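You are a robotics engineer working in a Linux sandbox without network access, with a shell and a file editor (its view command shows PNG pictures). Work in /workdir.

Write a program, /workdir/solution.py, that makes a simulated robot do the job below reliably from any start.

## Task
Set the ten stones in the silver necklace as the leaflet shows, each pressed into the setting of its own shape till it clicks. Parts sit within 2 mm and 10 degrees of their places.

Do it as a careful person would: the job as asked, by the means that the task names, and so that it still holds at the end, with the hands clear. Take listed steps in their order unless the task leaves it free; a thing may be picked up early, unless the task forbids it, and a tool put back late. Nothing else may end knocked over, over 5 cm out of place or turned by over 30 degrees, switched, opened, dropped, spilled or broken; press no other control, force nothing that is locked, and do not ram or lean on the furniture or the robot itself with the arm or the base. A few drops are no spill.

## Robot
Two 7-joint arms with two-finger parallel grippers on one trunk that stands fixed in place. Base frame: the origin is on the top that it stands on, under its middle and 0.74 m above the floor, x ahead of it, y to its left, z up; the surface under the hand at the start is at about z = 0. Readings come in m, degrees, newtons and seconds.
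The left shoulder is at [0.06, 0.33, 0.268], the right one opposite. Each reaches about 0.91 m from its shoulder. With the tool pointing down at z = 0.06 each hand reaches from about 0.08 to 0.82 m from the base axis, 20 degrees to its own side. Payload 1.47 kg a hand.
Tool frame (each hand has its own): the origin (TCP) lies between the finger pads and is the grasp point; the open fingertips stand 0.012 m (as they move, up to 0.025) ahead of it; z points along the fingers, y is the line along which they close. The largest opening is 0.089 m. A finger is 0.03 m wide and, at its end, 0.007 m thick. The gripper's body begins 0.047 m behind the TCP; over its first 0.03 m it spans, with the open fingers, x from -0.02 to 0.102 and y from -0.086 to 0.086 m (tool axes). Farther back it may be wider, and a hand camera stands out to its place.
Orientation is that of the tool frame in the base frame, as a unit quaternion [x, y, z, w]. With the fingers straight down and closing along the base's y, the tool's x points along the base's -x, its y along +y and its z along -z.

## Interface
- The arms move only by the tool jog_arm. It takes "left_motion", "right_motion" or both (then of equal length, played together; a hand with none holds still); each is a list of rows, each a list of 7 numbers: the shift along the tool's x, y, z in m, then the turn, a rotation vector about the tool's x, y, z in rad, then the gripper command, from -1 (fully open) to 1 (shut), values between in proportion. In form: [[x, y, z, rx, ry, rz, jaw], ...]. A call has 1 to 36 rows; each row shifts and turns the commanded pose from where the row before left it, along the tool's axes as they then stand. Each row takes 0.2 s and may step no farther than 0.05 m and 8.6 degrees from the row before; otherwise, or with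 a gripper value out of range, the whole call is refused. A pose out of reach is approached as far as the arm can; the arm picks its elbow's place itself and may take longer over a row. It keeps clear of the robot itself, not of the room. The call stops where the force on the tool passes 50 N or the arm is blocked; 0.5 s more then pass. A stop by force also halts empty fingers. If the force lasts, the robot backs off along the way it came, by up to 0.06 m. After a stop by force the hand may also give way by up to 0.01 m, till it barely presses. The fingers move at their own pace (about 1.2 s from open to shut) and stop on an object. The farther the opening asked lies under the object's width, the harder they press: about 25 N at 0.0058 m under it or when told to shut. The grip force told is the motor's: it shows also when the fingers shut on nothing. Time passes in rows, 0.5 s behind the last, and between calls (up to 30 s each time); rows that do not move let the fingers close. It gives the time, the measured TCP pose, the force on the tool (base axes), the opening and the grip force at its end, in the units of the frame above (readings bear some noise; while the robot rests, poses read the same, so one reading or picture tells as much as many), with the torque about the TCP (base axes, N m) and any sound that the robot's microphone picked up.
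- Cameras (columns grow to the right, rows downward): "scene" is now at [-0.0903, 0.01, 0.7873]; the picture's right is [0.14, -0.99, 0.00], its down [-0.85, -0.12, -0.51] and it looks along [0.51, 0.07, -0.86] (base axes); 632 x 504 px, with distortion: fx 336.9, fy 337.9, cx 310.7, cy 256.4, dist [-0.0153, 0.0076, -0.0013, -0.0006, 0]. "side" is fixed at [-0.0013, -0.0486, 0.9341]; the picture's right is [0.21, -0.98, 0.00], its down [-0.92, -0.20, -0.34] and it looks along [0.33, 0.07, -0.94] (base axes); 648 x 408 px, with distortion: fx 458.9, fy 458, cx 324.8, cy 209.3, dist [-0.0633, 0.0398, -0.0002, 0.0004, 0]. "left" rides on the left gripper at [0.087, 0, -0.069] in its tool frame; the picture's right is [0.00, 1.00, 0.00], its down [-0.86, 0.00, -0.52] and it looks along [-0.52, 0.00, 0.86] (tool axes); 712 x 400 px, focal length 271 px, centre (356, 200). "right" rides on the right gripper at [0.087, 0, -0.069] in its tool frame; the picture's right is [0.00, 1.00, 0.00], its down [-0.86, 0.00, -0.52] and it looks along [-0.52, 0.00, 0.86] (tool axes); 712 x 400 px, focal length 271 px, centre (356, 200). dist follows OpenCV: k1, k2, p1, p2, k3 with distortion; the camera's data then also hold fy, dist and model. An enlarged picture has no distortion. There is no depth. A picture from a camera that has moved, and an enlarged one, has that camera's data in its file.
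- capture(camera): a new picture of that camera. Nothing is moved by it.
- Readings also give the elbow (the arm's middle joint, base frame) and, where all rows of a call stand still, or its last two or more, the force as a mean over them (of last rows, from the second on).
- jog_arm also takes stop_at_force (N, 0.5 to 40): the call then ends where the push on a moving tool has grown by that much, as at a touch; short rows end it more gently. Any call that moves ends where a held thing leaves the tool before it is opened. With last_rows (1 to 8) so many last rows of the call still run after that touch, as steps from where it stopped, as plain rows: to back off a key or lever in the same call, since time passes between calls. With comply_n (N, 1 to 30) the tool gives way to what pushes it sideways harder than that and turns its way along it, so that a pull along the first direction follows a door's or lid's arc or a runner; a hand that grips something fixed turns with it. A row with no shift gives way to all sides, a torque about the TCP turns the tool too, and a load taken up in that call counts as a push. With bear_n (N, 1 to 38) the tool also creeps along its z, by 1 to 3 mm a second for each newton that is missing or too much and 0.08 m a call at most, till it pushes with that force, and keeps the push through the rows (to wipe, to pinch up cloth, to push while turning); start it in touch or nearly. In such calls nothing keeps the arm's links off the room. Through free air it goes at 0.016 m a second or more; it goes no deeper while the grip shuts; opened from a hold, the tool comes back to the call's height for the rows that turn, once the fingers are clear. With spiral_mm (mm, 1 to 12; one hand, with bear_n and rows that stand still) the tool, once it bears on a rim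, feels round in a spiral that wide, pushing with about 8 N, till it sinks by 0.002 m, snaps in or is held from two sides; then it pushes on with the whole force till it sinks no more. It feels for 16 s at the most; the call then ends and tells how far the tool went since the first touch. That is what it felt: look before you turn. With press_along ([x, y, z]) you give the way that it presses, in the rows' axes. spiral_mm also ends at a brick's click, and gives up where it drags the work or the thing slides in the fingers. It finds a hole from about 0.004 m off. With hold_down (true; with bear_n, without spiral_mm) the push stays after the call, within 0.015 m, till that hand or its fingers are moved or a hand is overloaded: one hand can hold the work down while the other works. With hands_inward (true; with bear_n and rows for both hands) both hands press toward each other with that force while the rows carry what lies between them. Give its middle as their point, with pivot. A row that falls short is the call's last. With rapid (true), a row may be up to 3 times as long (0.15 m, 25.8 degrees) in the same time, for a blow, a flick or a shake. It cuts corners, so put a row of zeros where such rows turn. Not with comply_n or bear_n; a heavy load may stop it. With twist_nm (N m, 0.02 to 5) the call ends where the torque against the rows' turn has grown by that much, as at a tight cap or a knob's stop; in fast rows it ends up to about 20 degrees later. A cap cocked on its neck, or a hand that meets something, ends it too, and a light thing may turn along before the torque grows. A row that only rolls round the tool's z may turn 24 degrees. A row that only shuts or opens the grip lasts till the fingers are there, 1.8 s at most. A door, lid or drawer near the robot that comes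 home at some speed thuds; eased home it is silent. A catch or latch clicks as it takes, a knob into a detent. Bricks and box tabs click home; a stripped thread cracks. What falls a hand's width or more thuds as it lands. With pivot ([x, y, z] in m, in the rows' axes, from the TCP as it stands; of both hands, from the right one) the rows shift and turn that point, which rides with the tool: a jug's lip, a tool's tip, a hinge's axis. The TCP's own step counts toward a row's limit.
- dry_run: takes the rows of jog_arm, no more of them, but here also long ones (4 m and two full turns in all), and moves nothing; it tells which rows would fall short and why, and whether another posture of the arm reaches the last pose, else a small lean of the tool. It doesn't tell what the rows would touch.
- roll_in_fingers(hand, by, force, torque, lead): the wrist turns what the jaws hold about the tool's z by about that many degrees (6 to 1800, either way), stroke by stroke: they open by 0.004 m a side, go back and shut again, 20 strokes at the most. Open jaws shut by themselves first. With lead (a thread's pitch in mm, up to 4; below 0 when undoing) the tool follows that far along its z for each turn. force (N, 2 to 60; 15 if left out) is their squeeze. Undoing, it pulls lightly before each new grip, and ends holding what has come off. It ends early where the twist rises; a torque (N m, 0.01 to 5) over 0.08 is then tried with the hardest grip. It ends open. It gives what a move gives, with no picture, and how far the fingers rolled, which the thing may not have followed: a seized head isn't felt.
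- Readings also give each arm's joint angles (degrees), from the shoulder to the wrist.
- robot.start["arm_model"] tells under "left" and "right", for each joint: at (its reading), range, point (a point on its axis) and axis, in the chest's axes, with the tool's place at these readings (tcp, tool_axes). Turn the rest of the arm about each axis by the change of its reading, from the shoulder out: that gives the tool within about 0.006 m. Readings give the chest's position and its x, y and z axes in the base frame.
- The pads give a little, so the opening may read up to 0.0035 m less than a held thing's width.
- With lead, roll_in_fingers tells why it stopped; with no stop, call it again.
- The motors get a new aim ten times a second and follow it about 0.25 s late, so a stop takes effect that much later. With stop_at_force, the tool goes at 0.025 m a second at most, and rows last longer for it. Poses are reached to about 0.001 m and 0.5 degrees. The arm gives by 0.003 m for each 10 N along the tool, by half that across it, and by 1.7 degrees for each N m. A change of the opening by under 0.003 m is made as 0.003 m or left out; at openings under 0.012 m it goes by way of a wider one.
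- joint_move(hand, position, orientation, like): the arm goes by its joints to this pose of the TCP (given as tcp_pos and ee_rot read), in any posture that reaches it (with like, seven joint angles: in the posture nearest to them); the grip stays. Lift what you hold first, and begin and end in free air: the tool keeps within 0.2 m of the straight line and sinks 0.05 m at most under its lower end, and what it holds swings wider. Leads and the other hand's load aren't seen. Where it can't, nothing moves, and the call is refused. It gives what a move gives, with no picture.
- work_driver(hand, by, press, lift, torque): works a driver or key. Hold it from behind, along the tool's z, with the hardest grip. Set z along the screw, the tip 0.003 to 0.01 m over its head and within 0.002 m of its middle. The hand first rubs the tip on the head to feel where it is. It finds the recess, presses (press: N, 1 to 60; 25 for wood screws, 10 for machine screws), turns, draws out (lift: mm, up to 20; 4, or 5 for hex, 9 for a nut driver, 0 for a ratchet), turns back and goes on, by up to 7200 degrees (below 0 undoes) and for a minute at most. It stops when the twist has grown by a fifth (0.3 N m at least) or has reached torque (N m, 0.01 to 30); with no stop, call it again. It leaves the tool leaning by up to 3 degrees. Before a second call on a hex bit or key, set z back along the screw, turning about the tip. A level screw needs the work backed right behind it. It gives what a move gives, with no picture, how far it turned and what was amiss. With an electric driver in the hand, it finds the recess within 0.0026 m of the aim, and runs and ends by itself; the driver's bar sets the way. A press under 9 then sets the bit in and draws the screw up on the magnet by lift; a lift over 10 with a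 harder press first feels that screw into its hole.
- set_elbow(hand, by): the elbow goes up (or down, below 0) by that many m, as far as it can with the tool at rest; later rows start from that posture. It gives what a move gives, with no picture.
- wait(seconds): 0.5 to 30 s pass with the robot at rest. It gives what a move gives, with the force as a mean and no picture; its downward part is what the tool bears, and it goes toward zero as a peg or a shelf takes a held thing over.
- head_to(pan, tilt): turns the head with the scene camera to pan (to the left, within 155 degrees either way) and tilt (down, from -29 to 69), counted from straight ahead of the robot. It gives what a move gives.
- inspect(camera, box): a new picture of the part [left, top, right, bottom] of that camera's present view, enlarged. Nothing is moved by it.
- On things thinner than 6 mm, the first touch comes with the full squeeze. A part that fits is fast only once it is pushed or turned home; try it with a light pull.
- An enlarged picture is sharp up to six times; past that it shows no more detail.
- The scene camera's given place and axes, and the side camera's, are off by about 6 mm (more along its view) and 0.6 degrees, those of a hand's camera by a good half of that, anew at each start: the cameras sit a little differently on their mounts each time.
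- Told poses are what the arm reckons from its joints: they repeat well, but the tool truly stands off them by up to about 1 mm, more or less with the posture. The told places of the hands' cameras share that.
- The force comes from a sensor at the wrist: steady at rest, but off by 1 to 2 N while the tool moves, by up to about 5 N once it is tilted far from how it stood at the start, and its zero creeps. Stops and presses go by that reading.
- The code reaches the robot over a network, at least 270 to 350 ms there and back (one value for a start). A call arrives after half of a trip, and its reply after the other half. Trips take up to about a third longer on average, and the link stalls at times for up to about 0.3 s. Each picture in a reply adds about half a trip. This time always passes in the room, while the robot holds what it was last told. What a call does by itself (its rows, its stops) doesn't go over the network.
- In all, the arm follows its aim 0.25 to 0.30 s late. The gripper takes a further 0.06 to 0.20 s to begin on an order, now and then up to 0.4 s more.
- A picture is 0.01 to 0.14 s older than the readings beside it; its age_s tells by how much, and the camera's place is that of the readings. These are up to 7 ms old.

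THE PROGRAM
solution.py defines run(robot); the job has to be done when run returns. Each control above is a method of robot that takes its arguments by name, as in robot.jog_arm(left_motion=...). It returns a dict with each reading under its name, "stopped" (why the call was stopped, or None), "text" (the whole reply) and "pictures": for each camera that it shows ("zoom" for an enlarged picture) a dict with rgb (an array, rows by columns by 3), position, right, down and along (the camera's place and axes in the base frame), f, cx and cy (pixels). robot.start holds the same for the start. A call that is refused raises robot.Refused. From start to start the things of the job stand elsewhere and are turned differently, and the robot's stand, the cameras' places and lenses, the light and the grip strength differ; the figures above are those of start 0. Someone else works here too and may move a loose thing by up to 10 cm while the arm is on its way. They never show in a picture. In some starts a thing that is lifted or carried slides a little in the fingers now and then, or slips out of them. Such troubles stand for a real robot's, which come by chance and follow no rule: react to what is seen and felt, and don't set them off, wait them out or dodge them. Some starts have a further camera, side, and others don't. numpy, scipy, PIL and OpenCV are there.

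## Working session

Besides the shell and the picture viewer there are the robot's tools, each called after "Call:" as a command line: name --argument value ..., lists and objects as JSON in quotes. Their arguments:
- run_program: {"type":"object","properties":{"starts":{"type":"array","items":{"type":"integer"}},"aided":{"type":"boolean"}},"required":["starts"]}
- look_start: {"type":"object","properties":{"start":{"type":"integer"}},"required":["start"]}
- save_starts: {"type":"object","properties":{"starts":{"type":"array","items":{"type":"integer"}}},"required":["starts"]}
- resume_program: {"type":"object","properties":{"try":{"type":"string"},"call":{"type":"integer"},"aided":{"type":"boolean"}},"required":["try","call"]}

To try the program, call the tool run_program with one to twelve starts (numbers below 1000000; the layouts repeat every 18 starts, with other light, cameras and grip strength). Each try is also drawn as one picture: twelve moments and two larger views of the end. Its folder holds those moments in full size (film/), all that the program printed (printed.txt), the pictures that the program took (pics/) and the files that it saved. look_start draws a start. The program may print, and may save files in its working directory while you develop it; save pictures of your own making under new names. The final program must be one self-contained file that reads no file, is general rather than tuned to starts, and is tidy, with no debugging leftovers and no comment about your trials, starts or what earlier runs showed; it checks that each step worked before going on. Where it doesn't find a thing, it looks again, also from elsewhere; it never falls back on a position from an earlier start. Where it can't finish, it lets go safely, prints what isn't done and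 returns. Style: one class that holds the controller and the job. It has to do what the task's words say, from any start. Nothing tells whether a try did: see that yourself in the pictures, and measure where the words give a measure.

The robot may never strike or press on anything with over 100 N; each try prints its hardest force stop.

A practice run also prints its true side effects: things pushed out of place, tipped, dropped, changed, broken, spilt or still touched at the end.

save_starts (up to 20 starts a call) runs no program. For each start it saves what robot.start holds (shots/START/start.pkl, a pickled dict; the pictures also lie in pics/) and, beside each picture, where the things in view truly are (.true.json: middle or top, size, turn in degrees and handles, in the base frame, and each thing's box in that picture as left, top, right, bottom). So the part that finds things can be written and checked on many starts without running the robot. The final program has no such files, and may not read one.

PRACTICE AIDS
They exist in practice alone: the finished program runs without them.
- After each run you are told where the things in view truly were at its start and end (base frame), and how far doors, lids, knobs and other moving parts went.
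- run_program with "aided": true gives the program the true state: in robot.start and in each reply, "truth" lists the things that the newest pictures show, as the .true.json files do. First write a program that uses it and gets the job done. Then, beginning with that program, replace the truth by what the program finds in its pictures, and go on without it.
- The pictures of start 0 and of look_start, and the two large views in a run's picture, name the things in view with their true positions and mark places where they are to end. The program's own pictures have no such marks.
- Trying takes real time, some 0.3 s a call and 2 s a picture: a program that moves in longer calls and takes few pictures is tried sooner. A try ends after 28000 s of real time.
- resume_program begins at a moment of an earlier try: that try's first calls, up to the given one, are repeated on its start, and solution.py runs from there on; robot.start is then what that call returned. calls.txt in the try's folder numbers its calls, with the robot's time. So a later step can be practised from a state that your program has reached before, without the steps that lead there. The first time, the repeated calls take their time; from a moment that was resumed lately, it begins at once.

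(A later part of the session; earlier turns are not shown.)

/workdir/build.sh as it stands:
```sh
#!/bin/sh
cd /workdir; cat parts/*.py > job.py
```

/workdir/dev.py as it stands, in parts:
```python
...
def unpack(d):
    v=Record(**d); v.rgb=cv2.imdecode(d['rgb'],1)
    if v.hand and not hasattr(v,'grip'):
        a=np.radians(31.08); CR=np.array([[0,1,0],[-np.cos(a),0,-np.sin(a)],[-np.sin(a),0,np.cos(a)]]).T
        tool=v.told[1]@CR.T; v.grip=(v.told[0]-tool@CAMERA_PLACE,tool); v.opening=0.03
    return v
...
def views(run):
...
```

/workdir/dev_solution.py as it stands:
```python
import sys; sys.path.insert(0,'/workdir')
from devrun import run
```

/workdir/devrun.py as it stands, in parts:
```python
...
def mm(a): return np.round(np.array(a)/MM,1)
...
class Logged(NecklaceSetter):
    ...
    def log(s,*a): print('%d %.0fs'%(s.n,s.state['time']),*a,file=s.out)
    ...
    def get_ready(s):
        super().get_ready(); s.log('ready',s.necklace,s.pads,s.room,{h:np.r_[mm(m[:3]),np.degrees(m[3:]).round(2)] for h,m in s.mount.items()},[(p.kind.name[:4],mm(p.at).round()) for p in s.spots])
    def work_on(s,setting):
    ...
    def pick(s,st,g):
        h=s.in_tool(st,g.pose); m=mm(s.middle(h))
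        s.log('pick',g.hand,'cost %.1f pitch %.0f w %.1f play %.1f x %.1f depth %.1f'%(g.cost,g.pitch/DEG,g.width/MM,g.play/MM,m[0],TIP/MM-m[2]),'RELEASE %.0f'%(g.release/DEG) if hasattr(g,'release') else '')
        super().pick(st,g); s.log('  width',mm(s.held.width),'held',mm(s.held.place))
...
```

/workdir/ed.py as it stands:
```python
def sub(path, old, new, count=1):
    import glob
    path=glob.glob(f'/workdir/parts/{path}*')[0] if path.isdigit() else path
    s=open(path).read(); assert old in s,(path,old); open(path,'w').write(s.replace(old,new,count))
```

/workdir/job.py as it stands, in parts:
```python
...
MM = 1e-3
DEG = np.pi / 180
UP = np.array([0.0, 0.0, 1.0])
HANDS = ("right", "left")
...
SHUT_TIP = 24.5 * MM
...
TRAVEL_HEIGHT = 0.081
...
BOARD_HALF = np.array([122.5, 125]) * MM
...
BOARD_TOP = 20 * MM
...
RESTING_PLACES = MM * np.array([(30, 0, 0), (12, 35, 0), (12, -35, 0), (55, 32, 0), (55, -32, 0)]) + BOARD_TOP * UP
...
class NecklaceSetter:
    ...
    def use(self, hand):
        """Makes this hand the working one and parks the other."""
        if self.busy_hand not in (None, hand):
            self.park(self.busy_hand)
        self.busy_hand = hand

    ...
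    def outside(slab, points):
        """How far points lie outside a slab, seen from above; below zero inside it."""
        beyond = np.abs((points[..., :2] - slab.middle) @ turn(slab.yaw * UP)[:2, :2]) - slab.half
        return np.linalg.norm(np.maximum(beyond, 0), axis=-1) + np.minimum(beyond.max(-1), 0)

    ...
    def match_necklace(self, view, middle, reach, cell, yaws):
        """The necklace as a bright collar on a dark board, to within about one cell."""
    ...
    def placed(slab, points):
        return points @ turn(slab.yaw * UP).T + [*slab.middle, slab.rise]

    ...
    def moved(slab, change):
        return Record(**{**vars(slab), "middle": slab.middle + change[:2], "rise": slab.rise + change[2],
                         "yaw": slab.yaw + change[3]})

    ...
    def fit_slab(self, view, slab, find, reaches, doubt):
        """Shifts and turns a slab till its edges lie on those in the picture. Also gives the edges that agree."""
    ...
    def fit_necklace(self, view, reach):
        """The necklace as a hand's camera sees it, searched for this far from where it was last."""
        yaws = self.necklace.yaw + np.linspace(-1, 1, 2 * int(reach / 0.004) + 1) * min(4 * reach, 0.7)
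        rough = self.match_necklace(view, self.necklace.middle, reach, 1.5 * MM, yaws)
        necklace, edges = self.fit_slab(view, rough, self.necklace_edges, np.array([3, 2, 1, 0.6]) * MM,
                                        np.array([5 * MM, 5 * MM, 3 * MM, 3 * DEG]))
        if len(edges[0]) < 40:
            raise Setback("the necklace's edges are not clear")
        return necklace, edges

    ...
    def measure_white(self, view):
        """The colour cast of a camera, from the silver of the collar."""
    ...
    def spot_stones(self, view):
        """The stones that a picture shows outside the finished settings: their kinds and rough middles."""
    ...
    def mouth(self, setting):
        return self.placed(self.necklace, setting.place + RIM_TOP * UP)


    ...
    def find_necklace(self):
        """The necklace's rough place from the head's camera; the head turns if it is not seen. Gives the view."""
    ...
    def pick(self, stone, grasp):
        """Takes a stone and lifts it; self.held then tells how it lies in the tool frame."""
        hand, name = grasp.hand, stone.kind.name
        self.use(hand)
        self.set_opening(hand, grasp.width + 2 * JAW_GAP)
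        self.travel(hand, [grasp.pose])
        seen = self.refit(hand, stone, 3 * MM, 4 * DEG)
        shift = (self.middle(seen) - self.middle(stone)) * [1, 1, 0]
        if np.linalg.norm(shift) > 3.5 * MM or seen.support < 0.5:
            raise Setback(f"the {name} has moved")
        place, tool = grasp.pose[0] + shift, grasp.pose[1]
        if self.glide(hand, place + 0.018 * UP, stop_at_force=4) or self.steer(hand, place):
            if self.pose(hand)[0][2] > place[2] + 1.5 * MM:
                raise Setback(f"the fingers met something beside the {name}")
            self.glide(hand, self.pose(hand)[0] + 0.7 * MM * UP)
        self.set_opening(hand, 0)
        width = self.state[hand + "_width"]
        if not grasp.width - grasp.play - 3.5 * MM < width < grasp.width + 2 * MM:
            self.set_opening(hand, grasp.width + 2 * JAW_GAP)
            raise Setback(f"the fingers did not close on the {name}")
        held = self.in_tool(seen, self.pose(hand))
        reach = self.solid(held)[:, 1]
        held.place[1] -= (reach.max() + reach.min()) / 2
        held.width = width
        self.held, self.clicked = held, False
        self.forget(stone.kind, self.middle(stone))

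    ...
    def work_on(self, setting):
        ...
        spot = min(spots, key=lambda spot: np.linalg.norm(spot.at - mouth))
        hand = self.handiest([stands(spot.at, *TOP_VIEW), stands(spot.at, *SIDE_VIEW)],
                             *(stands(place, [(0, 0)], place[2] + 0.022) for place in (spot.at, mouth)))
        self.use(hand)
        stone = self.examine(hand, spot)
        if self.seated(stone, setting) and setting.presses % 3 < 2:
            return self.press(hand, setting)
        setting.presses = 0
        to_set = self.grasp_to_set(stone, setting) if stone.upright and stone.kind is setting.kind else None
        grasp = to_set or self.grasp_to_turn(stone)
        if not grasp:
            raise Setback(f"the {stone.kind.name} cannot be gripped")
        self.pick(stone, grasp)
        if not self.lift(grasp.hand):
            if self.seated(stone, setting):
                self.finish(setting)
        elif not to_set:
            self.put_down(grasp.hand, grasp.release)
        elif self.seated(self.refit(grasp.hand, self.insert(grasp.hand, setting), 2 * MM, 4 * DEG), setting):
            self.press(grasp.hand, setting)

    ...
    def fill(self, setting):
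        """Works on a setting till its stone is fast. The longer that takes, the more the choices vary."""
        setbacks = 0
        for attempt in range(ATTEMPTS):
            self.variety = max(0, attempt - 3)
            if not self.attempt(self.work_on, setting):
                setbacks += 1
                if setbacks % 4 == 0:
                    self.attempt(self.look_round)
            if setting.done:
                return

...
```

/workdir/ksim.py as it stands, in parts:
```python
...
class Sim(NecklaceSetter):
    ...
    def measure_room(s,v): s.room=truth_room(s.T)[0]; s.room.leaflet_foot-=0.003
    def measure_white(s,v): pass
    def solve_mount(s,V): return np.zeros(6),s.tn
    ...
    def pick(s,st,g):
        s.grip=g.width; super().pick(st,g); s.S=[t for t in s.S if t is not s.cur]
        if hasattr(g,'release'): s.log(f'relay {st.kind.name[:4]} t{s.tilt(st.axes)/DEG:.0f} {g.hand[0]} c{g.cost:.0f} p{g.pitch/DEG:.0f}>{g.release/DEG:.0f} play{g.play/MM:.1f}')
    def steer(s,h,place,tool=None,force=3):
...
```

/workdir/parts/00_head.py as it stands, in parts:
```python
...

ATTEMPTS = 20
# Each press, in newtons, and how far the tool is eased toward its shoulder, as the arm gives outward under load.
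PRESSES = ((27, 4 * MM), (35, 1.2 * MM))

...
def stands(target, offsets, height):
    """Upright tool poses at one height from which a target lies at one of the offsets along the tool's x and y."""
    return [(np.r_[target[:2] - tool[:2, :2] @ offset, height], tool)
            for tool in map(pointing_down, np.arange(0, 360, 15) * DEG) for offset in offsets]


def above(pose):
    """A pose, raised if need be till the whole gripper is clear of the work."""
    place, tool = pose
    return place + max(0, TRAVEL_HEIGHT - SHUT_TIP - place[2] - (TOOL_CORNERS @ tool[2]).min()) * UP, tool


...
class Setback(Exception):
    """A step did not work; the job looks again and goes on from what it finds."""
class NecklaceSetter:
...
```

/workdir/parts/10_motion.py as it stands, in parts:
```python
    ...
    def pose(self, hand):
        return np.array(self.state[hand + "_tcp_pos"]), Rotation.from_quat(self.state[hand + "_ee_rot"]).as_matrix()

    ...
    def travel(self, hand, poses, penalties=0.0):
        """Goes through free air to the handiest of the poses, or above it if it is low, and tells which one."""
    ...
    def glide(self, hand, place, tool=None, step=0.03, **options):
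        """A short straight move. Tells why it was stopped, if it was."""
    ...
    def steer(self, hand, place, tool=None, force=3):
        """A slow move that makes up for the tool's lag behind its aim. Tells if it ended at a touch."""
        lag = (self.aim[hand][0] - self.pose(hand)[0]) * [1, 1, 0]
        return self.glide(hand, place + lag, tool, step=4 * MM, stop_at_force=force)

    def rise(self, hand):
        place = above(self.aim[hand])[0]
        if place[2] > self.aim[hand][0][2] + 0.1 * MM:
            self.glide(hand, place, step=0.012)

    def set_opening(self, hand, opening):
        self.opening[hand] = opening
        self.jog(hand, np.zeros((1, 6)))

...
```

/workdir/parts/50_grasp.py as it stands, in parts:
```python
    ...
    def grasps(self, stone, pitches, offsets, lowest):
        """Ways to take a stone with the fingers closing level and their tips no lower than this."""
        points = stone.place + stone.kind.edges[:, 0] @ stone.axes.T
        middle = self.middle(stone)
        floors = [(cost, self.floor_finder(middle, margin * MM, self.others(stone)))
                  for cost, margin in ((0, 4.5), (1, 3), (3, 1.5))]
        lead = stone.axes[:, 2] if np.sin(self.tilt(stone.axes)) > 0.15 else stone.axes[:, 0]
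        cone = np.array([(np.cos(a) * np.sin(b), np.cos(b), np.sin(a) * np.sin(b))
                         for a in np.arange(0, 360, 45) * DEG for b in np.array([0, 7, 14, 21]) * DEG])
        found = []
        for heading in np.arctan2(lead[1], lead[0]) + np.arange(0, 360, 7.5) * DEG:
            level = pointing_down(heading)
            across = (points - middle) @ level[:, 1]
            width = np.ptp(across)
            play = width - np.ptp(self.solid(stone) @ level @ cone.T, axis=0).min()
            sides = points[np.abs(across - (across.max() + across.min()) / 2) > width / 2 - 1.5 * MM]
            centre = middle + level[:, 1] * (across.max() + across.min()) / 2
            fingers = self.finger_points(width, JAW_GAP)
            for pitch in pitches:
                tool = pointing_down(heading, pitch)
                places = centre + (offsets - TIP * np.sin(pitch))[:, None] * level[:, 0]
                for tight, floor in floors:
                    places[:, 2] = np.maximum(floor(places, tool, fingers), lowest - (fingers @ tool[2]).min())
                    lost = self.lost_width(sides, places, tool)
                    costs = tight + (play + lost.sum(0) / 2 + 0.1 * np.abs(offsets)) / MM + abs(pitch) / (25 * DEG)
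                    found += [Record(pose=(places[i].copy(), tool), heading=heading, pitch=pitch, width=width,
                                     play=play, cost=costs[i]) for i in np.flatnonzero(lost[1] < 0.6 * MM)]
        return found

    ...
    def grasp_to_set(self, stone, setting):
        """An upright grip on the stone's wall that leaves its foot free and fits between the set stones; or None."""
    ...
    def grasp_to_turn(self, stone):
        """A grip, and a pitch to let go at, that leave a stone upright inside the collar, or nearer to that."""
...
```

Call:
resume_program --try "023_start45" --call 231

```text
start 45: the program ran to its end; ended at 431 s after 13 calls; force stops 0; side effects: none; picture: runs/025_start45/film.png
truly, at the start (base frame, m): large oval turquoise middle [0.376, 0.179, 0.012], turned -95.0 degrees; amber drop middle [0.268, -0.259, 0.014], turned -85.0 degrees; oval amethyst middle [0.224, -0.285, 0.014], turned -115.0 degrees; oval amethyst middle [0.349, 0.279, 0.006], turned 113.0 degrees; square jade middle [0.266, 0.135, 0.014], turned -170.0 degrees; square jade middle [0.336, -0.285, 0.014], turned -90.0 degrees; six-sided lapis middle [0.276, -0.2, 0.014], turned -153.0 degrees; six-sided lapis middle [0.232, 0.272, 0.006], turned -84.0 degrees; round carnelian middle [0.315, 0.236, 0.014], turned -82.0 degrees; round carnelian middle [0.379, -0.288, 0.006], turned -65.0 degrees; necklace leaflet middle [0.57, 0.058, 0.133], turned -87.0 degrees; cream stone pad middle [0.28, 0.195, 0.004], turned -90.0 degrees; silver necklace middle [0.31, -0.03, 0.013], turned -90.0 degrees; grey stone pad middle [0.28, -0.255, 0.004], turned -90.0 degrees
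truly, at the end (base frame, m): large oval turquoise middle [0.256, -0.03, 0.028], turned -91.0 degrees; amber drop middle [0.214, -0.03, 0.028], turned -90.0 degrees; oval amethyst middle [0.224, -0.285, 0.014], turned -115.0 degrees; oval amethyst middle [0.267, 0.008, 0.028], turned -89.0 degrees; square jade middle [0.266, 0.135, 0.014], turned -170.0 degrees; square jade middle [0.336, -0.285, 0.014], turned -90.0 degrees; six-sided lapis middle [0.276, -0.2, 0.014], turned -153.0 degrees; six-sided lapis middle [0.232, 0.272, 0.006], turned -84.0 degrees; round carnelian middle [0.315, 0.236, 0.014], turned -82.0 degrees; round carnelian middle [0.379, -0.288, 0.006], turned -65.0 degrees; grey stone pad middle [0.28, -0.255, 0.004], turned -90.0 degrees; silver necklace middle [0.31, -0.03, 0.013], turned -90.0 degrees
[ 0.2512 -0.1578  0.0812] [  41.   24.   29.  115.  -16.   45. -130.] [-63. -23.  20.  91.   8. 110. -42.]
-25 [1.5972] [ 42.  53.  50.  80. -42.  66.  72.]
   [ 32.  41.  57.  93. -37.  66.  73.] [ 0.21  -0.237  0.141] clear 1 False
     glide None [ 21.5  43.  -33.9] [ -19.   44.   42.    7.  -47.   32. -248.] []
   [ 42.  53.  50.  80. -42.  66.  72.] [ 0.223 -0.285  0.081] clear 23 False
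     glide None [17.7 96.9 12.7] [ -30.   35.   50.   22.  -45.   33. -248.] []
  down None [20.  97.2 25.5]
155 [inf] [ 31.  94.  97.  78. -95.  96. -96.]
65 [inf] [ 31.  94.  97.  78. -95.  96. 174.]
245 [2.2266] [ 42.  53.  50.  80. -42.  66. -18.]
   [  17.   72.  100.   74.  -74.   88. -123.] [ 0.346 -0.272  0.258] clear 111 True
   [ 16.  61.  93.  58. -64.  64. -67.] [ 0.461 -0.309  0.422] clear 74 True
   [ 29.  57.  72.  68. -53.  66. -43.] [ 0.31  -0.346  0.252] clear 71 True
   [ 42.  53.  50.  80. -42.  66. -18.] [ 0.223 -0.285  0.081] clear 16 False
     glide None [13.1 -9.  26.1] [-6.  3. 10. -1. -8.  3. -1.] []
  down None [ 13.2 -10.4  38.1]
```

```bash
cd /workdir; export OMP_NUM_THREADS=1 OPENBLAS_NUM_THREADS=1; cat > e3.py <<'EOF'
from ed import sub
sub('00','''        self.arms = {hand''','''        self.height_error = dict.fromkeys(HANDS, 0.0)
        self.arms = {hand''')
sub('10','''        return np.array(self.state[hand + "_tcp_pos"]), Rotation.from_quat(self.state[hand + "_ee_rot"]).as_matrix()
''','''        return (self.state[hand + "_tcp_pos"] - self.height_error[hand] * UP,
                Rotation.from_quat(self.state[hand + "_ee_rot"]).as_matrix())
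''')
sub('10','''                    hand=hand, position=place.tolist(), orientation=Rotation.from_matrix(tool).as_quat().tolist(),
                    like=np.degrees(posture).tolist())
''','''                    hand=hand, position=(place + self.height_error[hand] * UP).tolist(),
                    orientation=Rotation.from_matrix(tool).as_quat().tolist(), like=np.degrees(posture).tolist())
''')
sub('20','''        view = Record(rgb=np.asarray(picture["rgb"]), told=(np.array(picture["position"]), axes), hand=hand,
''','''        place = picture["position"] - self.height_error.get(hand, 0) * UP
        view = Record(rgb=np.asarray(picture["rgb"]), told=(place, axes), hand=hand,
''')
sub('55','''    def calibrate(self, hand):''','''    def measure_height(self, hand):
        """How far a hand's height reads off, from a touch on a free place of the board inside the collar."""
        spot = max(self.placed(self.necklace, RESTING_PLACES),
                   key=lambda place: min([0.04] + [np.linalg.norm(other.at - place) for other in self.spots]))
        self.set_opening(hand, 0)
        self.travel(hand, stands(spot, [(0, 0)], TRAVEL_HEIGHT))
        touched = self.steer(hand, spot + (SHUT_TIP - 7 * MM) * UP)
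        error = self.pose(hand)[0][2] - spot[2] - SHUT_TIP
        self.rise(hand)
        if not touched or abs(error) > 5 * MM:
            raise Setback(f"the {hand} hand does not feel the necklace's board")
        self.height_error[hand] += error
        self.set_opening(hand, 0.03)

    def calibrate(self, hand):''')
sub('60','''        overview, rough = self.find_necklace(), self.necklace.middle
        for hand in HANDS:
            self.use(hand)
''','''        overview, rough = self.find_necklace(), self.necklace.middle
        self.spots = [spot for spot in self.spot_stones(overview) if self.outside(self.necklace, spot.at) < 0]
        for hand in HANDS:
            self.use(hand)
            self.measure_height(hand)
''')
sub('30','''        rough = self.match_necklace(view, self.necklace.middle, reach, 1.5 * MM, yaws)
        necklace, edges = self.fit_slab(view, rough, self.necklace_edges, np.array([3, 2, 1, 0.6]) * MM,
                                        np.array([5 * MM, 5 * MM, 3 * MM, 3 * DEG]))
''','''        guesses = [self.necklace, self.match_necklace(view, self.necklace.middle, reach, 1.5 * MM, yaws)]
        necklace, edges = max((self.fit_slab(view, guess, self.necklace_edges, np.array([3, 2, 1, 0.6]) * MM,
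                                             np.array([5 * MM, 5 * MM, 3 * MM, 3 * DEG])) for guess in guesses),
                              key=lambda fit: len(fit[1][0]))
''')
sub('30','''        if score < 0.25:
            raise Setback("the necklace is not in view")
        return Record(middle=middle, yaw=yaw, half=BOARD_HALF, top=BOARD_TOP, rise=0.0)
''','''        return Record(middle=middle, yaw=yaw, half=BOARD_HALF, top=BOARD_TOP, rise=0.0, score=score)
''')
sub('55','''            try:
                self.necklace = self.match_necklace(view, np.array([0.35, 0]), 0.3, 4 * MM, np.arange(0, 360, 5) * DEG)
            except Setback:
                continue
            self.measure_white(view)
            return view
''','''            necklace = self.match_necklace(view, np.array([0.35, 0]), 0.3, 4 * MM, np.arange(0, 360, 5) * DEG)
            if necklace.score > 0.25:
                self.necklace = necklace
                self.measure_white(view)
                return view
''')
EOF
python e3.py && rm e3.py; ./build.sh; cat > t_neck2.py <<'EOF'
from dev import *
import sys,multiprocessing as mp
def work(run):
  out=[]
  for d in views(run):
    if d.tag.startswith('insert'):
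        v=unpack(d.view); j=NecklaceSetter(Dummy); j.necklace=d.necklace; j.white=d.white; j.held=d.held
        for s,f in zip(j.settings,d.filled): s.done=f
        s=min(j.settings,key=lambda s:np.linalg.norm(j.mouth(s)-d.middle))
        def fit(g): return j.fit_slab(v,g,j.necklace_edges,np.array([3, 2, 1, 0.6]) * MM,np.array([5 * MM, 5 * MM, 3 * MM, 3 * DEG]))
        a=fit(j.necklace); r=j.match_necklace(v,j.necklace.middle,0.012,1.5*MM,j.necklace.yaw+np.linspace(-1,1,7)*0.048); b=fit(r)
        wrong=[len(fit(j.moved(j.necklace,c))[1][0]) for c in ([.015,0,0,0],[0,.015,0,0],[-.03,.02,0,0.1],[0,0,0,0.2],[.005,.005,0,0])]
        diff=np.linalg.norm(j.placed(a[0],s.place)-j.placed(b[0],s.place))/MM
        out.append((run,d.n,s.kind.name[:4],len(a[1][0]),len(b[1][0]),round(diff,2),round(r.score,2),wrong))
  return out
if __name__=='__main__':
    R=sum(mp.Pool(2).map(work,sys.argv[1:]),[])
    for r in R:
        if r[5]>0.2 or min(r[3:5])<60 or r[6]<0.3: print(*r)
    print(len(R),np.percentile([r[3] for r in R],[0,5,50]),np.percentile([r[7][:4] for r in R],[50,90,99,100],axis=0))
EOF
python t_neck2.py 023_start42 023_start43 023_start45 020_start41 020_start48 020_start52
```

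```text
023_start42 118 ambe 39 39 0.05 0.36 [3, 10, 11, 27, 41]
023_start42 475 lapi 58 58 0.17 0.31 [16, 7, 4, 9, 13]
023_start42 705 carn 48 47 0.05 0.42 [5, 4, 3, 7, 12]
023_start45 430 lapi 57 57 0.01 0.29 [15, 6, 3, 9, 17]
023_start45 505 carn 57 55 0.02 0.36 [7, 7, 8, 8, 52]
020_start52 640 carn 57 57 0.02 0.39 [6, 5, 8, 19, 2]
65 [ 39.  57. 110.] [[ 14.    14.    13.    52.  ]
 [ 44.2   27.4   22.6   99.2 ]
 [ 96.88  61.12  30.72 120.52]
 [102.    72.    32.   125.  ]]
```

```bash
cd /workdir; export OMP_NUM_THREADS=1 OPENBLAS_NUM_THREADS=1; cat > e3.py <<'EOF'
from ed import sub
sub('30','len(edges[0]) < 40','len(edges[0]) < 30')
sub('60','''        if self.glide(hand, place + 0.018 * UP, stop_at_force=4) or self.steer(hand, place):
            if self.pose(hand)[0][2] > place[2] + 1.5 * MM:
                raise Setback(f"the fingers met something beside the {name}")
            self.glide(hand, self.pose(hand)[0] + 0.7 * MM * UP)
''','''        touched = self.glide(hand, place + 0.018 * UP, stop_at_force=4) or self.steer(hand, place)
        if np.linalg.norm(self.pose(hand)[0] - place) > 2 * MM:
            self.unreached[hand].append(above(grasp.pose))
            raise Setback(f"the fingers do not get down beside the {name}")
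        if touched:
            self.glide(hand, self.pose(hand)[0] + 0.7 * MM * UP)
''')
sub('60','''        to_set = self.grasp_to_set(stone, setting) if stone.upright and stone.kind is setting.kind else None
        grasp = to_set or self.grasp_to_turn(stone)
        if not grasp:
            raise Setback(f"the {stone.kind.name} cannot be gripped")
''','''        grasp = self.plan_grasp(stone, setting)
''')
sub('60','elif not to_set:','elif grasp.release is not None:')
sub('50','play=play, cost=costs[i])','play=play, cost=costs[i], release=None)')
s=open('parts/50_grasp.py').read().rstrip('\n')
s+='''

    def plan_grasp(self, stone, setting):
        """A grip that sets the stone at once, unless laying it inside the collar first is much the better way."""
        plans = [self.grasp_to_set(stone, setting)] if stone.upright and stone.kind is setting.kind else []
        if not any(plan and plan.cost < DETOUR_COST for plan in plans):
            plans.append(self.grasp_to_turn(stone))
        if not any(plans):
            raise Setback(f"the {stone.kind.name} cannot be gripped")
        return min(filter(None, plans), key=lambda plan: plan.cost + DETOUR_COST * (plan.release is not None))
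'''
open('parts/50_grasp.py','w').write(s)
sub('00','ATTEMPTS = 20\n','ATTEMPTS = 20\nDETOUR_COST = 12\n')
sub('60','''        setbacks = 0
''','''        setbacks, self.unreached = 0, {hand: [] for hand in HANDS}
''')
sub('60','self.variety = max(0, attempt - 3)','self.variety = np.clip(attempt - 3, 0, 5)')
sub('devrun.py',"if hasattr(g,'release') else ''","if g.release is not None else ''")
sub('devrun.py',"s.log('ready',","s.log('HEIGHT',{h:float(mm(e)) for h,e in s.height_error.items()}); s.log('ready',")
sub('ksim.py',"if hasattr(g,'release'):","if g.release is not None:")
sub('ksim.py',"    def measure_white","    def measure_height(s,h): pass\n    def spot_stones(s,v): return []\n    def measure_white")
EOF
python e3.py && rm e3.py; ./build.sh; cp dev_solution.py solution.py; python ksim.py 4 5 8 12 16 | cut -c1-330
```

```text
(5, 4) 404 calls 45s All ten stones are set. | relay ambe t0 l c1 p0>0 play0.0; relay amet t0 r c4 p0>0 play1.5; relay lapi t0 r c5 p-20>-20 play-0.0; relay carn t89 l c22 p-30>-30 play0.0; relay carn t90 r c10 p-10>60 play0.0
(8, 4) 418 calls 44s All ten stones are set. | relay amet t31 r c5 p0>-20 play0.2; relay amet t0 l c5 p-20>-20 play0.1; relay lapi t179 r c37 p-20>60 play2.0; DROP 14; relay lapi t90 l c12 p50>-20 play2.0; jog short [ 0.2641 -0.1614  0.0593]; jog short [ 0.2611 -0.1639  0.0593]; jog short [ 0.2611 -0.1639  0.081 ]; relay carn t9
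(12, 4) 363 calls 34s All ten stones are set. | relay ambe t20 l c2 p20>0 play0.0; relay amet t0 r c5 p0>0 play2.1; relay lapi t0 l c4 p-20>-20 play-0.0
(16, 4) 400 calls 47s All ten stones are set. | relay ambe t34 r c9 p-30>0 play3.0; relay ambe t0 r c2 p0>0 play0.0; relay amet t40 r c10 p-30>10 play1.9; relay lapi t91 r c24 p-30>0 play-0.0; relay lapi t90 r c10 p-10>60 play0.8
```

Call:
run_program --starts '[43,50,51,53,36,38,44]' --aided true

```text
start 43: the program ran to its end; ended at 691 s after 427 calls; force stops 0; side effects: none; picture: runs/026_start43/film.png
truly, at the start (base frame, m): large oval turquoise middle [0.343, 0.258, 0.015], turned 154.0 degrees; amber drop middle [0.22, -0.251, 0.014], turned -48.0 degrees; oval amethyst middle [0.272, -0.302, 0.014], turned 10.0 degrees; oval amethyst middle [0.379, 0.263, 0.014], turned -105.0 degrees; square jade middle [0.3, 0.119, 0.006], turned -135.0 degrees; square jade middle [0.336, -0.277, 0.014], turned -88.0 degrees; six-sided lapis middle [0.298, -0.255, 0.014], turned 49.0 degrees; six-sided lapis middle [0.181, 0.183, 0.006], turned 102.0 degrees; round carnelian middle [0.184, 0.26, 0.006], turned 113.0 degrees; round carnelian middle [0.208, -0.206, 0.014], turned 142.0 degrees; necklace leaflet middle [0.558, -0.036, 0.133], turned -93.0 degrees; cream stone pad middle [0.297, 0.204, 0.004], turned -88.0 degrees; silver necklace middle [0.31, -0.03, 0.013], turned -90.0 degrees; grey stone pad middle [0.279, -0.249, 0.004], turned -88.0 degrees
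truly, at the end (base frame, m): large oval turquoise middle [0.256, -0.03, 0.028], turned 90.0 degrees; amber drop middle [0.214, -0.03, 0.028], turned -90.0 degrees; oval amethyst middle [0.267, -0.068, 0.028], turned 91.0 degrees; oval amethyst middle [0.267, 0.008, 0.028], turned -88.0 degrees; square jade middle [0.287, 0.035, 0.027], turned -180.0 degrees; square jade middle [0.287, -0.095, 0.027], turned 180.0 degrees; six-sided lapis middle [0.314, -0.111, 0.028], turned -30.0 degrees; six-sided lapis middle [0.314, 0.051, 0.028], turned 91.0 degrees; round carnelian middle [0.345, 0.057, 0.028], turned 151.0 degrees; round carnelian middle [0.345, -0.117, 0.028], turned 66.0 degrees
All ten stones are set.

start 50: the program ran to its end; ended at 873 s after 518 calls; force stops 0; side effects: none; picture: runs/026_start50/film.png
truly, at the start (base frame, m): large oval turquoise middle [0.195, 0.165, 0.015], turned -90.0 degrees; amber drop middle [0.25, -0.28, 0.014], turned -42.0 degrees; oval amethyst middle [0.294, -0.263, 0.014], turned 108.0 degrees; oval amethyst middle [0.382, 0.264, 0.01], turned 175.0 degrees; square jade middle [0.251, 0.189, 0.014], turned 33.0 degrees; square jade middle [0.336, -0.285, 0.014], turned -90.0 degrees; six-sided lapis middle [0.224, -0.225, 0.014], turned -70.0 degrees; six-sided lapis middle [0.371, 0.221, 0.014], turned -94.0 degrees; round carnelian middle [0.334, 0.272, 0.006], turned 93.0 degrees; round carnelian middle [0.234, -0.331, 0.007], turned -3.0 degrees; necklace leaflet middle [0.563, -0.062, 0.133], turned -87.0 degrees; cream stone pad middle [0.282, 0.207, 0.004], turned -96.0 degrees; grey stone pad middle [0.28, -0.255, 0.004], turned -90.0 degrees; silver necklace middle [0.31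, -0.03, 0.013], turned -90.0 degrees
truly, at the end (base frame, m): large oval turquoise middle [0.256, -0.03, 0.028], turned -91.0 degrees; amber drop middle [0.214, -0.03, 0.028], turned -90.0 degrees; oval amethyst middle [0.267, 0.008, 0.028], turned -90.0 degrees; oval amethyst middle [0.267, -0.068, 0.028], turned 90.0 degrees; square jade middle [0.287, 0.035, 0.027], turned 90.0 degrees; square jade middle [0.287, -0.095, 0.027], turned -89.0 degrees; six-sided lapis middle [0.314, -0.111, 0.028], turned -30.0 degrees; six-sided lapis middle [0.314, 0.051, 0.028], turned -30.0 degrees; round carnelian middle [0.345, 0.057, 0.028], turned 168.0 degrees; round carnelian middle [0.345, -0.117, 0.028], turned -177.0 degrees
Setback: the jade does not enter its setting
All ten stones are set.

start 51: the program ran to its end; ended at 976 s after 559 calls; force stops 0; side effects: none; picture: runs/026_start51/film.png
truly, at the start (base frame, m): large oval turquoise middle [0.354, 0.16, 0.015], turned 17.0 degrees; amber drop middle [0.278, -0.25, 0.014], turned 143.0 degrees; oval amethyst middle [0.325, -0.211, 0.014], turned -138.0 degrees; oval amethyst middle [0.207, 0.214, 0.014], turned -21.0 degrees; square jade middle [0.305, 0.164, 0.014], turned -17.0 degrees; square jade middle [0.335, -0.268, 0.014], turned -86.0 degrees; six-sided lapis middle [0.228, -0.233, 0.014], turned -102.0 degrees; six-sided lapis middle [0.243, 0.268, 0.006], turned -5.0 degrees; round carnelian middle [0.394, 0.23, 0.006], turned 12.0 degrees; round carnelian middle [0.373, -0.189, 0.006], turned -118.0 degrees; necklace leaflet middle [0.555, 0.101, 0.133], turned -88.0 degrees; cream stone pad middle [0.287, 0.197, 0.004], turned -89.0 degrees; silver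 necklace middle [0.31, -0.03, 0.013], turned -90.0 degrees; grey stone pad middle [0.277, -0.242, 0.004], turned -86.0 degrees
truly, at the end (base frame, m): large oval turquoise middle [0.256, -0.03, 0.028], turned -89.0 degrees; amber drop middle [0.214, -0.03, 0.028], turned -90.0 degrees; oval amethyst middle [0.267, -0.068, 0.028], turned -89.0 degrees; oval amethyst middle [0.267, 0.008, 0.028], turned -90.0 degrees; square jade middle [0.287, 0.035, 0.027], turned 0.0 degrees; square jade middle [0.287, -0.095, 0.027], turned 180.0 degrees; six-sided lapis middle [0.314, -0.111, 0.028], turned 90.0 degrees; six-sided lapis middle [0.314, 0.051, 0.028], turned -30.0 degrees; round carnelian middle [0.345, 0.057, 0.028], turned 20.0 degrees; round carnelian middle [0.345, -0.117, 0.028], turned -90.0 degrees
Setback: the jade is not where it was
Setback: the right arm finds no free way
All ten stones are set.

start 53: the program ran to its end; ended at 749 s after 475 calls; force stops 0; side effects: none; picture: runs/026_start53/film.png
truly, at the start (base frame, m): large oval turquoise middle [0.365, 0.338, 0.015], turned 125.0 degrees; amber drop middle [0.329, -0.075, 0.014], turned -104.0 degrees; oval amethyst middle [0.23, -0.079, 0.014], turned 146.0 degrees; oval amethyst middle [0.247, 0.407, 0.014], turned 141.0 degrees; square jade middle [0.302, 0.319, 0.014], turned 128.0 degrees; square jade middle [0.341, -0.133, 0.014], turned -88.0 degrees; six-sided lapis middle [0.215, -0.032, 0.008], turned -178.0 degrees; six-sided lapis middle [0.382, 0.27, 0.006], turned 166.0 degrees; round carnelian middle [0.382, 0.419, 0.006], turned -172.0 degrees; round carnelian middle [0.267, -0.162, 0.014], turned 115.0 degrees; necklace leaflet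 middle [0.567, 0.176, 0.133], turned -88.0 degrees; silver necklace middle [0.31, 0.12, 0.013], turned -90.0 degrees; cream stone pad middle [0.28, 0.345, 0.004], turned -90.0 degrees; grey stone pad middle [0.284, -0.105, 0.004], turned -88.0 degrees
truly, at the end (base frame, m): large oval turquoise middle [0.256, 0.12, 0.028], turned 90.0 degrees; amber drop middle [0.214, 0.12, 0.028], turned -90.0 degrees; oval amethyst middle [0.267, 0.158, 0.028], turned -90.0 degrees; oval amethyst middle [0.267, 0.082, 0.028], turned 89.0 degrees; square jade middle [0.287, 0.185, 0.027], turned 90.0 degrees; square jade middle [0.287, 0.055, 0.027], turned -180.0 degrees; six-sided lapis middle [0.314, 0.039, 0.028], turned -30.0 degrees; six-sided lapis middle [0.314, 0.201, 0.028], turned 91.0 degrees; round carnelian middle [0.345, 0.207, 0.028], turned -141.0 degrees; round carnelian middle [0.345, 0.033, 0.028], turned 129.0 degrees
Setback: the fingers did not close on the lapis
Setback: the lapis is not where it was
All ten stones are set.

start 36: the program ran to its end; ended at 782 s after 476 calls; force stops 0; side effects: none; picture: runs/026_start36/film.png
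truly, at the start (base frame, m): large oval turquoise middle [0.246, 0.187, 0.015], turned -120.0 degrees; amber drop middle [0.381, -0.13, 0.006], turned 92.0 degrees; oval amethyst middle [0.341, -0.226, 0.014], turned -103.0 degrees; oval amethyst middle [0.233, 0.319, 0.006], turned 96.0 degrees; square jade middle [0.321, 0.169, 0.006], turned -42.0 degrees; square jade middle [0.386, -0.235, 0.014], turned -90.0 degrees; six-sided lapis middle [0.301, -0.235, 0.014], turned 82.0 degrees; six-sided lapis middle [0.323, 0.304, 0.014], turned 78.0 degrees; round carnelian middle [0.428, 0.266, 0.006], turned -73.0 degrees; round carnelian middle [0.431, -0.164, 0.007], turned -79.0 degrees; grey stone pad middle [0.33, -0.205, 0.004], turned -90.0 degrees; silver necklace middle [0.36, 0.02, 0.013], turned -90.0 degrees; cream stone pad middle [0.33, 0.245, 0.004], turned -90.0 degrees; necklace leaflet middle [0.619, -0.001, 0.133], turned -91.0 degrees
truly, at the end (base frame, m): large oval turquoise middle [0.306, 0.02, 0.028], turned 89.0 degrees; amber drop middle [0.264, 0.02, 0.028], turned -90.0 degrees; oval amethyst middle [0.317, -0.018, 0.028], turned -90.0 degrees; oval amethyst middle [0.317, 0.058, 0.028], turned 88.0 degrees; square jade middle [0.337, 0.085, 0.027], turned 0.0 degrees; square jade middle [0.337, -0.045, 0.027], turned 0.0 degrees; six-sided lapis middle [0.364, -0.061, 0.028], turned 29.0 degrees; six-sided lapis middle [0.364, 0.101, 0.028], turned 150.0 degrees; round carnelian middle [0.395, 0.107, 0.028], turned -164.0 degrees; round carnelian middle [0.395, -0.067, 0.028], turned -39.0 degrees
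Setback: the jade does not enter its setting
All ten stones are set.

start 38: the program ran to its end; ended at 902 s after 545 calls; force stops 0; side effects: none; picture: runs/026_start38/film.png
truly, at the start (base frame, m): large oval turquoise middle [0.427, 0.178, 0.007], turned 117.0 degrees; amber drop middle [0.344, -0.188, 0.014], turned -75.0 degrees; oval amethyst middle [0.27, -0.117, 0.006], turned -85.0 degrees; oval amethyst middle [0.403, 0.315, 0.014], turned -123.0 degrees; square jade middle [0.273, 0.253, 0.014], turned -77.0 degrees; square jade middle [0.386, -0.235, 0.014], turned -90.0 degrees; six-sided lapis middle [0.338, -0.233, 0.014], turned -16.0 degrees; six-sided lapis middle [0.216, 0.309, 0.006], turned 88.0 degrees; round carnelian middle [0.248, 0.217, 0.014], turned 14.0 degrees; round carnelian middle [0.423, -0.277, 0.006], turned -169.0 degrees; necklace leaflet middle [0.608, -0.053, 0.133], turned -92.0 degrees; grey stone pad middle [0.33, -0.205, 0.004], turned -90.0 degrees; silver necklace middle [0.36, 0.02, 0.013], turned -90.0 degrees; cream stone pad middle [0.325, 0.266, 0.004], turned -93.0 degrees
truly, at the end (base frame, m): large oval turquoise middle [0.306, 0.02, 0.028], turned 90.0 degrees; amber drop middle [0.264, 0.02, 0.028], turned -90.0 degrees; oval amethyst middle [0.317, 0.058, 0.028], turned 89.0 degrees; oval amethyst middle [0.317, -0.018, 0.028], turned -90.0 degrees; square jade middle [0.337, 0.085, 0.027], turned -90.0 degrees; square jade middle [0.337, -0.045, 0.027], turned -90.0 degrees; six-sided lapis middle [0.364, -0.061, 0.028], turned -30.0 degrees; six-sided lapis middle [0.364, 0.101, 0.028], turned 90.0 degrees; round carnelian middle [0.395, 0.107, 0.028], turned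 -6.0 degrees; round carnelian middle [0.395, -0.067, 0.028], turned 4.0 degrees
Setback: the left arm was stopped: stopped (left hand): the held thing left the tool; the commanded pose is now the measured one
All ten stones are set.

start 44: the program ran to its end; ended at 1093 s after 685 calls; force stops 0; side effects: none; picture: runs/026_start44/film.png
truly, at the start (base frame, m): large oval turquoise middle [0.201, 0.183, 0.015], turned -63.0 degrees; amber drop middle [0.213, -0.253, 0.014], turned -47.0 degrees; oval amethyst middle [0.175, -0.278, 0.014], turned -35.0 degrees; oval amethyst middle [0.132, 0.135, 0.01], turned -71.0 degrees; square jade middle [0.226, 0.135, 0.014], turned -36.0 degrees; square jade middle [0.296, -0.329, 0.014], turned -79.0 degrees; six-sided lapis middle [0.269, -0.216, 0.006], turned 67.0 degrees; six-sided lapis middle [0.308, 0.217, 0.006], turned -98.0 degrees; round carnelian middle [0.262, 0.211, 0.007], turned -179.0 degrees; round carnelian middle [0.325, -0.316, 0.014], turned -162.0 degrees; necklace leaflet middle [0.51, -0.111, 0.133], turned -91.0 degrees; cream stone pad middle [0.227, 0.136, 0.004], turned -88.0 degrees; silver necklace middle [0.26, -0.08, 0.013], turned -90.0 degrees; grey stone pad middle [0.235, -0.31, 0.004], turned -79.0 degrees
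truly, at the end (base frame, m): large oval turquoise middle [0.206, -0.08, 0.028], turned -91.0 degrees; amber drop middle [0.164, -0.08, 0.028], turned -90.0 degrees; oval amethyst middle [0.217, -0.118, 0.028], turned -89.0 degrees; oval amethyst middle [0.217, -0.042, 0.028], turned 90.0 degrees; square jade middle [0.237, -0.015, 0.027], turned -90.0 degrees; square jade middle [0.237, -0.145, 0.027], turned 0.0 degrees; six-sided lapis middle [0.264, 0.001, 0.028], turned -150.0 degrees; six-sided lapis middle [0.264, -0.161, 0.028], turned 150.0 degrees; round carnelian middle [0.295, 0.007, 0.028], turned 83.0 degrees; round carnelian middle [0.295, -0.167, 0.028], turned -144.0 degrees
Setback: the right arm was stopped: stopped (right hand): the held thing left the tool; the commanded pose is now the measured one
Setback: the lapis does not enter its setting
Setback: the lapis does not enter its setting
Setback: the left arm was stopped: stopped (left hand): the held thing left the tool; the commanded pose is now the measured one
All ten stones are set.
```

```bash
cd /workdir && ls && wc -l parts/*.py job.py && cat build.sh && cat ed.py
```

```text
__pycache__
build.sh
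collect.py
dev.py
dev_solution.py
devrun.py
ed.py
fitneck.py
fits.pkl
job.py
kin.py
ksim.py
lg.sh
lib.py
mont.py
mounts.pkl
ortho.py
parts
parts_v1
pics
runs
sb.sh
shots
show.py
showd.py
solution.py
start0
t_cal.py
t_cal2.py
t_col.py
t_grasp.py
t_hand.py
t_hover.py
t_mast.py
t_moved.py
t_neck.py
t_neck2.py
t_plan.py
t_plan2.py
t_reach.py
t_shape.py
t_show.py
t_slide.py
t_slide2.py
t_st.py
t_sur.py
t_view.py
t_z.py
v
   176 parts/00_head.py
   242 parts/10_motion.py
    53 parts/20_camera.py
    51 parts/25_room.py
   161 parts/30_necklace.py
   166 parts/40_stones.py
    91 parts/45_survey.py
   164 parts/50_grasp.py
   157 parts/55_find.py
   242 parts/60_job.py
  1503 job.py
  3006 total
#!/bin/sh
cd /workdir; cat parts/*.py > job.py
def sub(path, old, new, count=1):
    import glob
    path=glob.glob(f'/workdir/parts/{path}*')[0] if path.isdigit() else path
    s=open(path).read(); assert old in s,(path,old); open(path,'w').write(s.replace(old,new,count))
```

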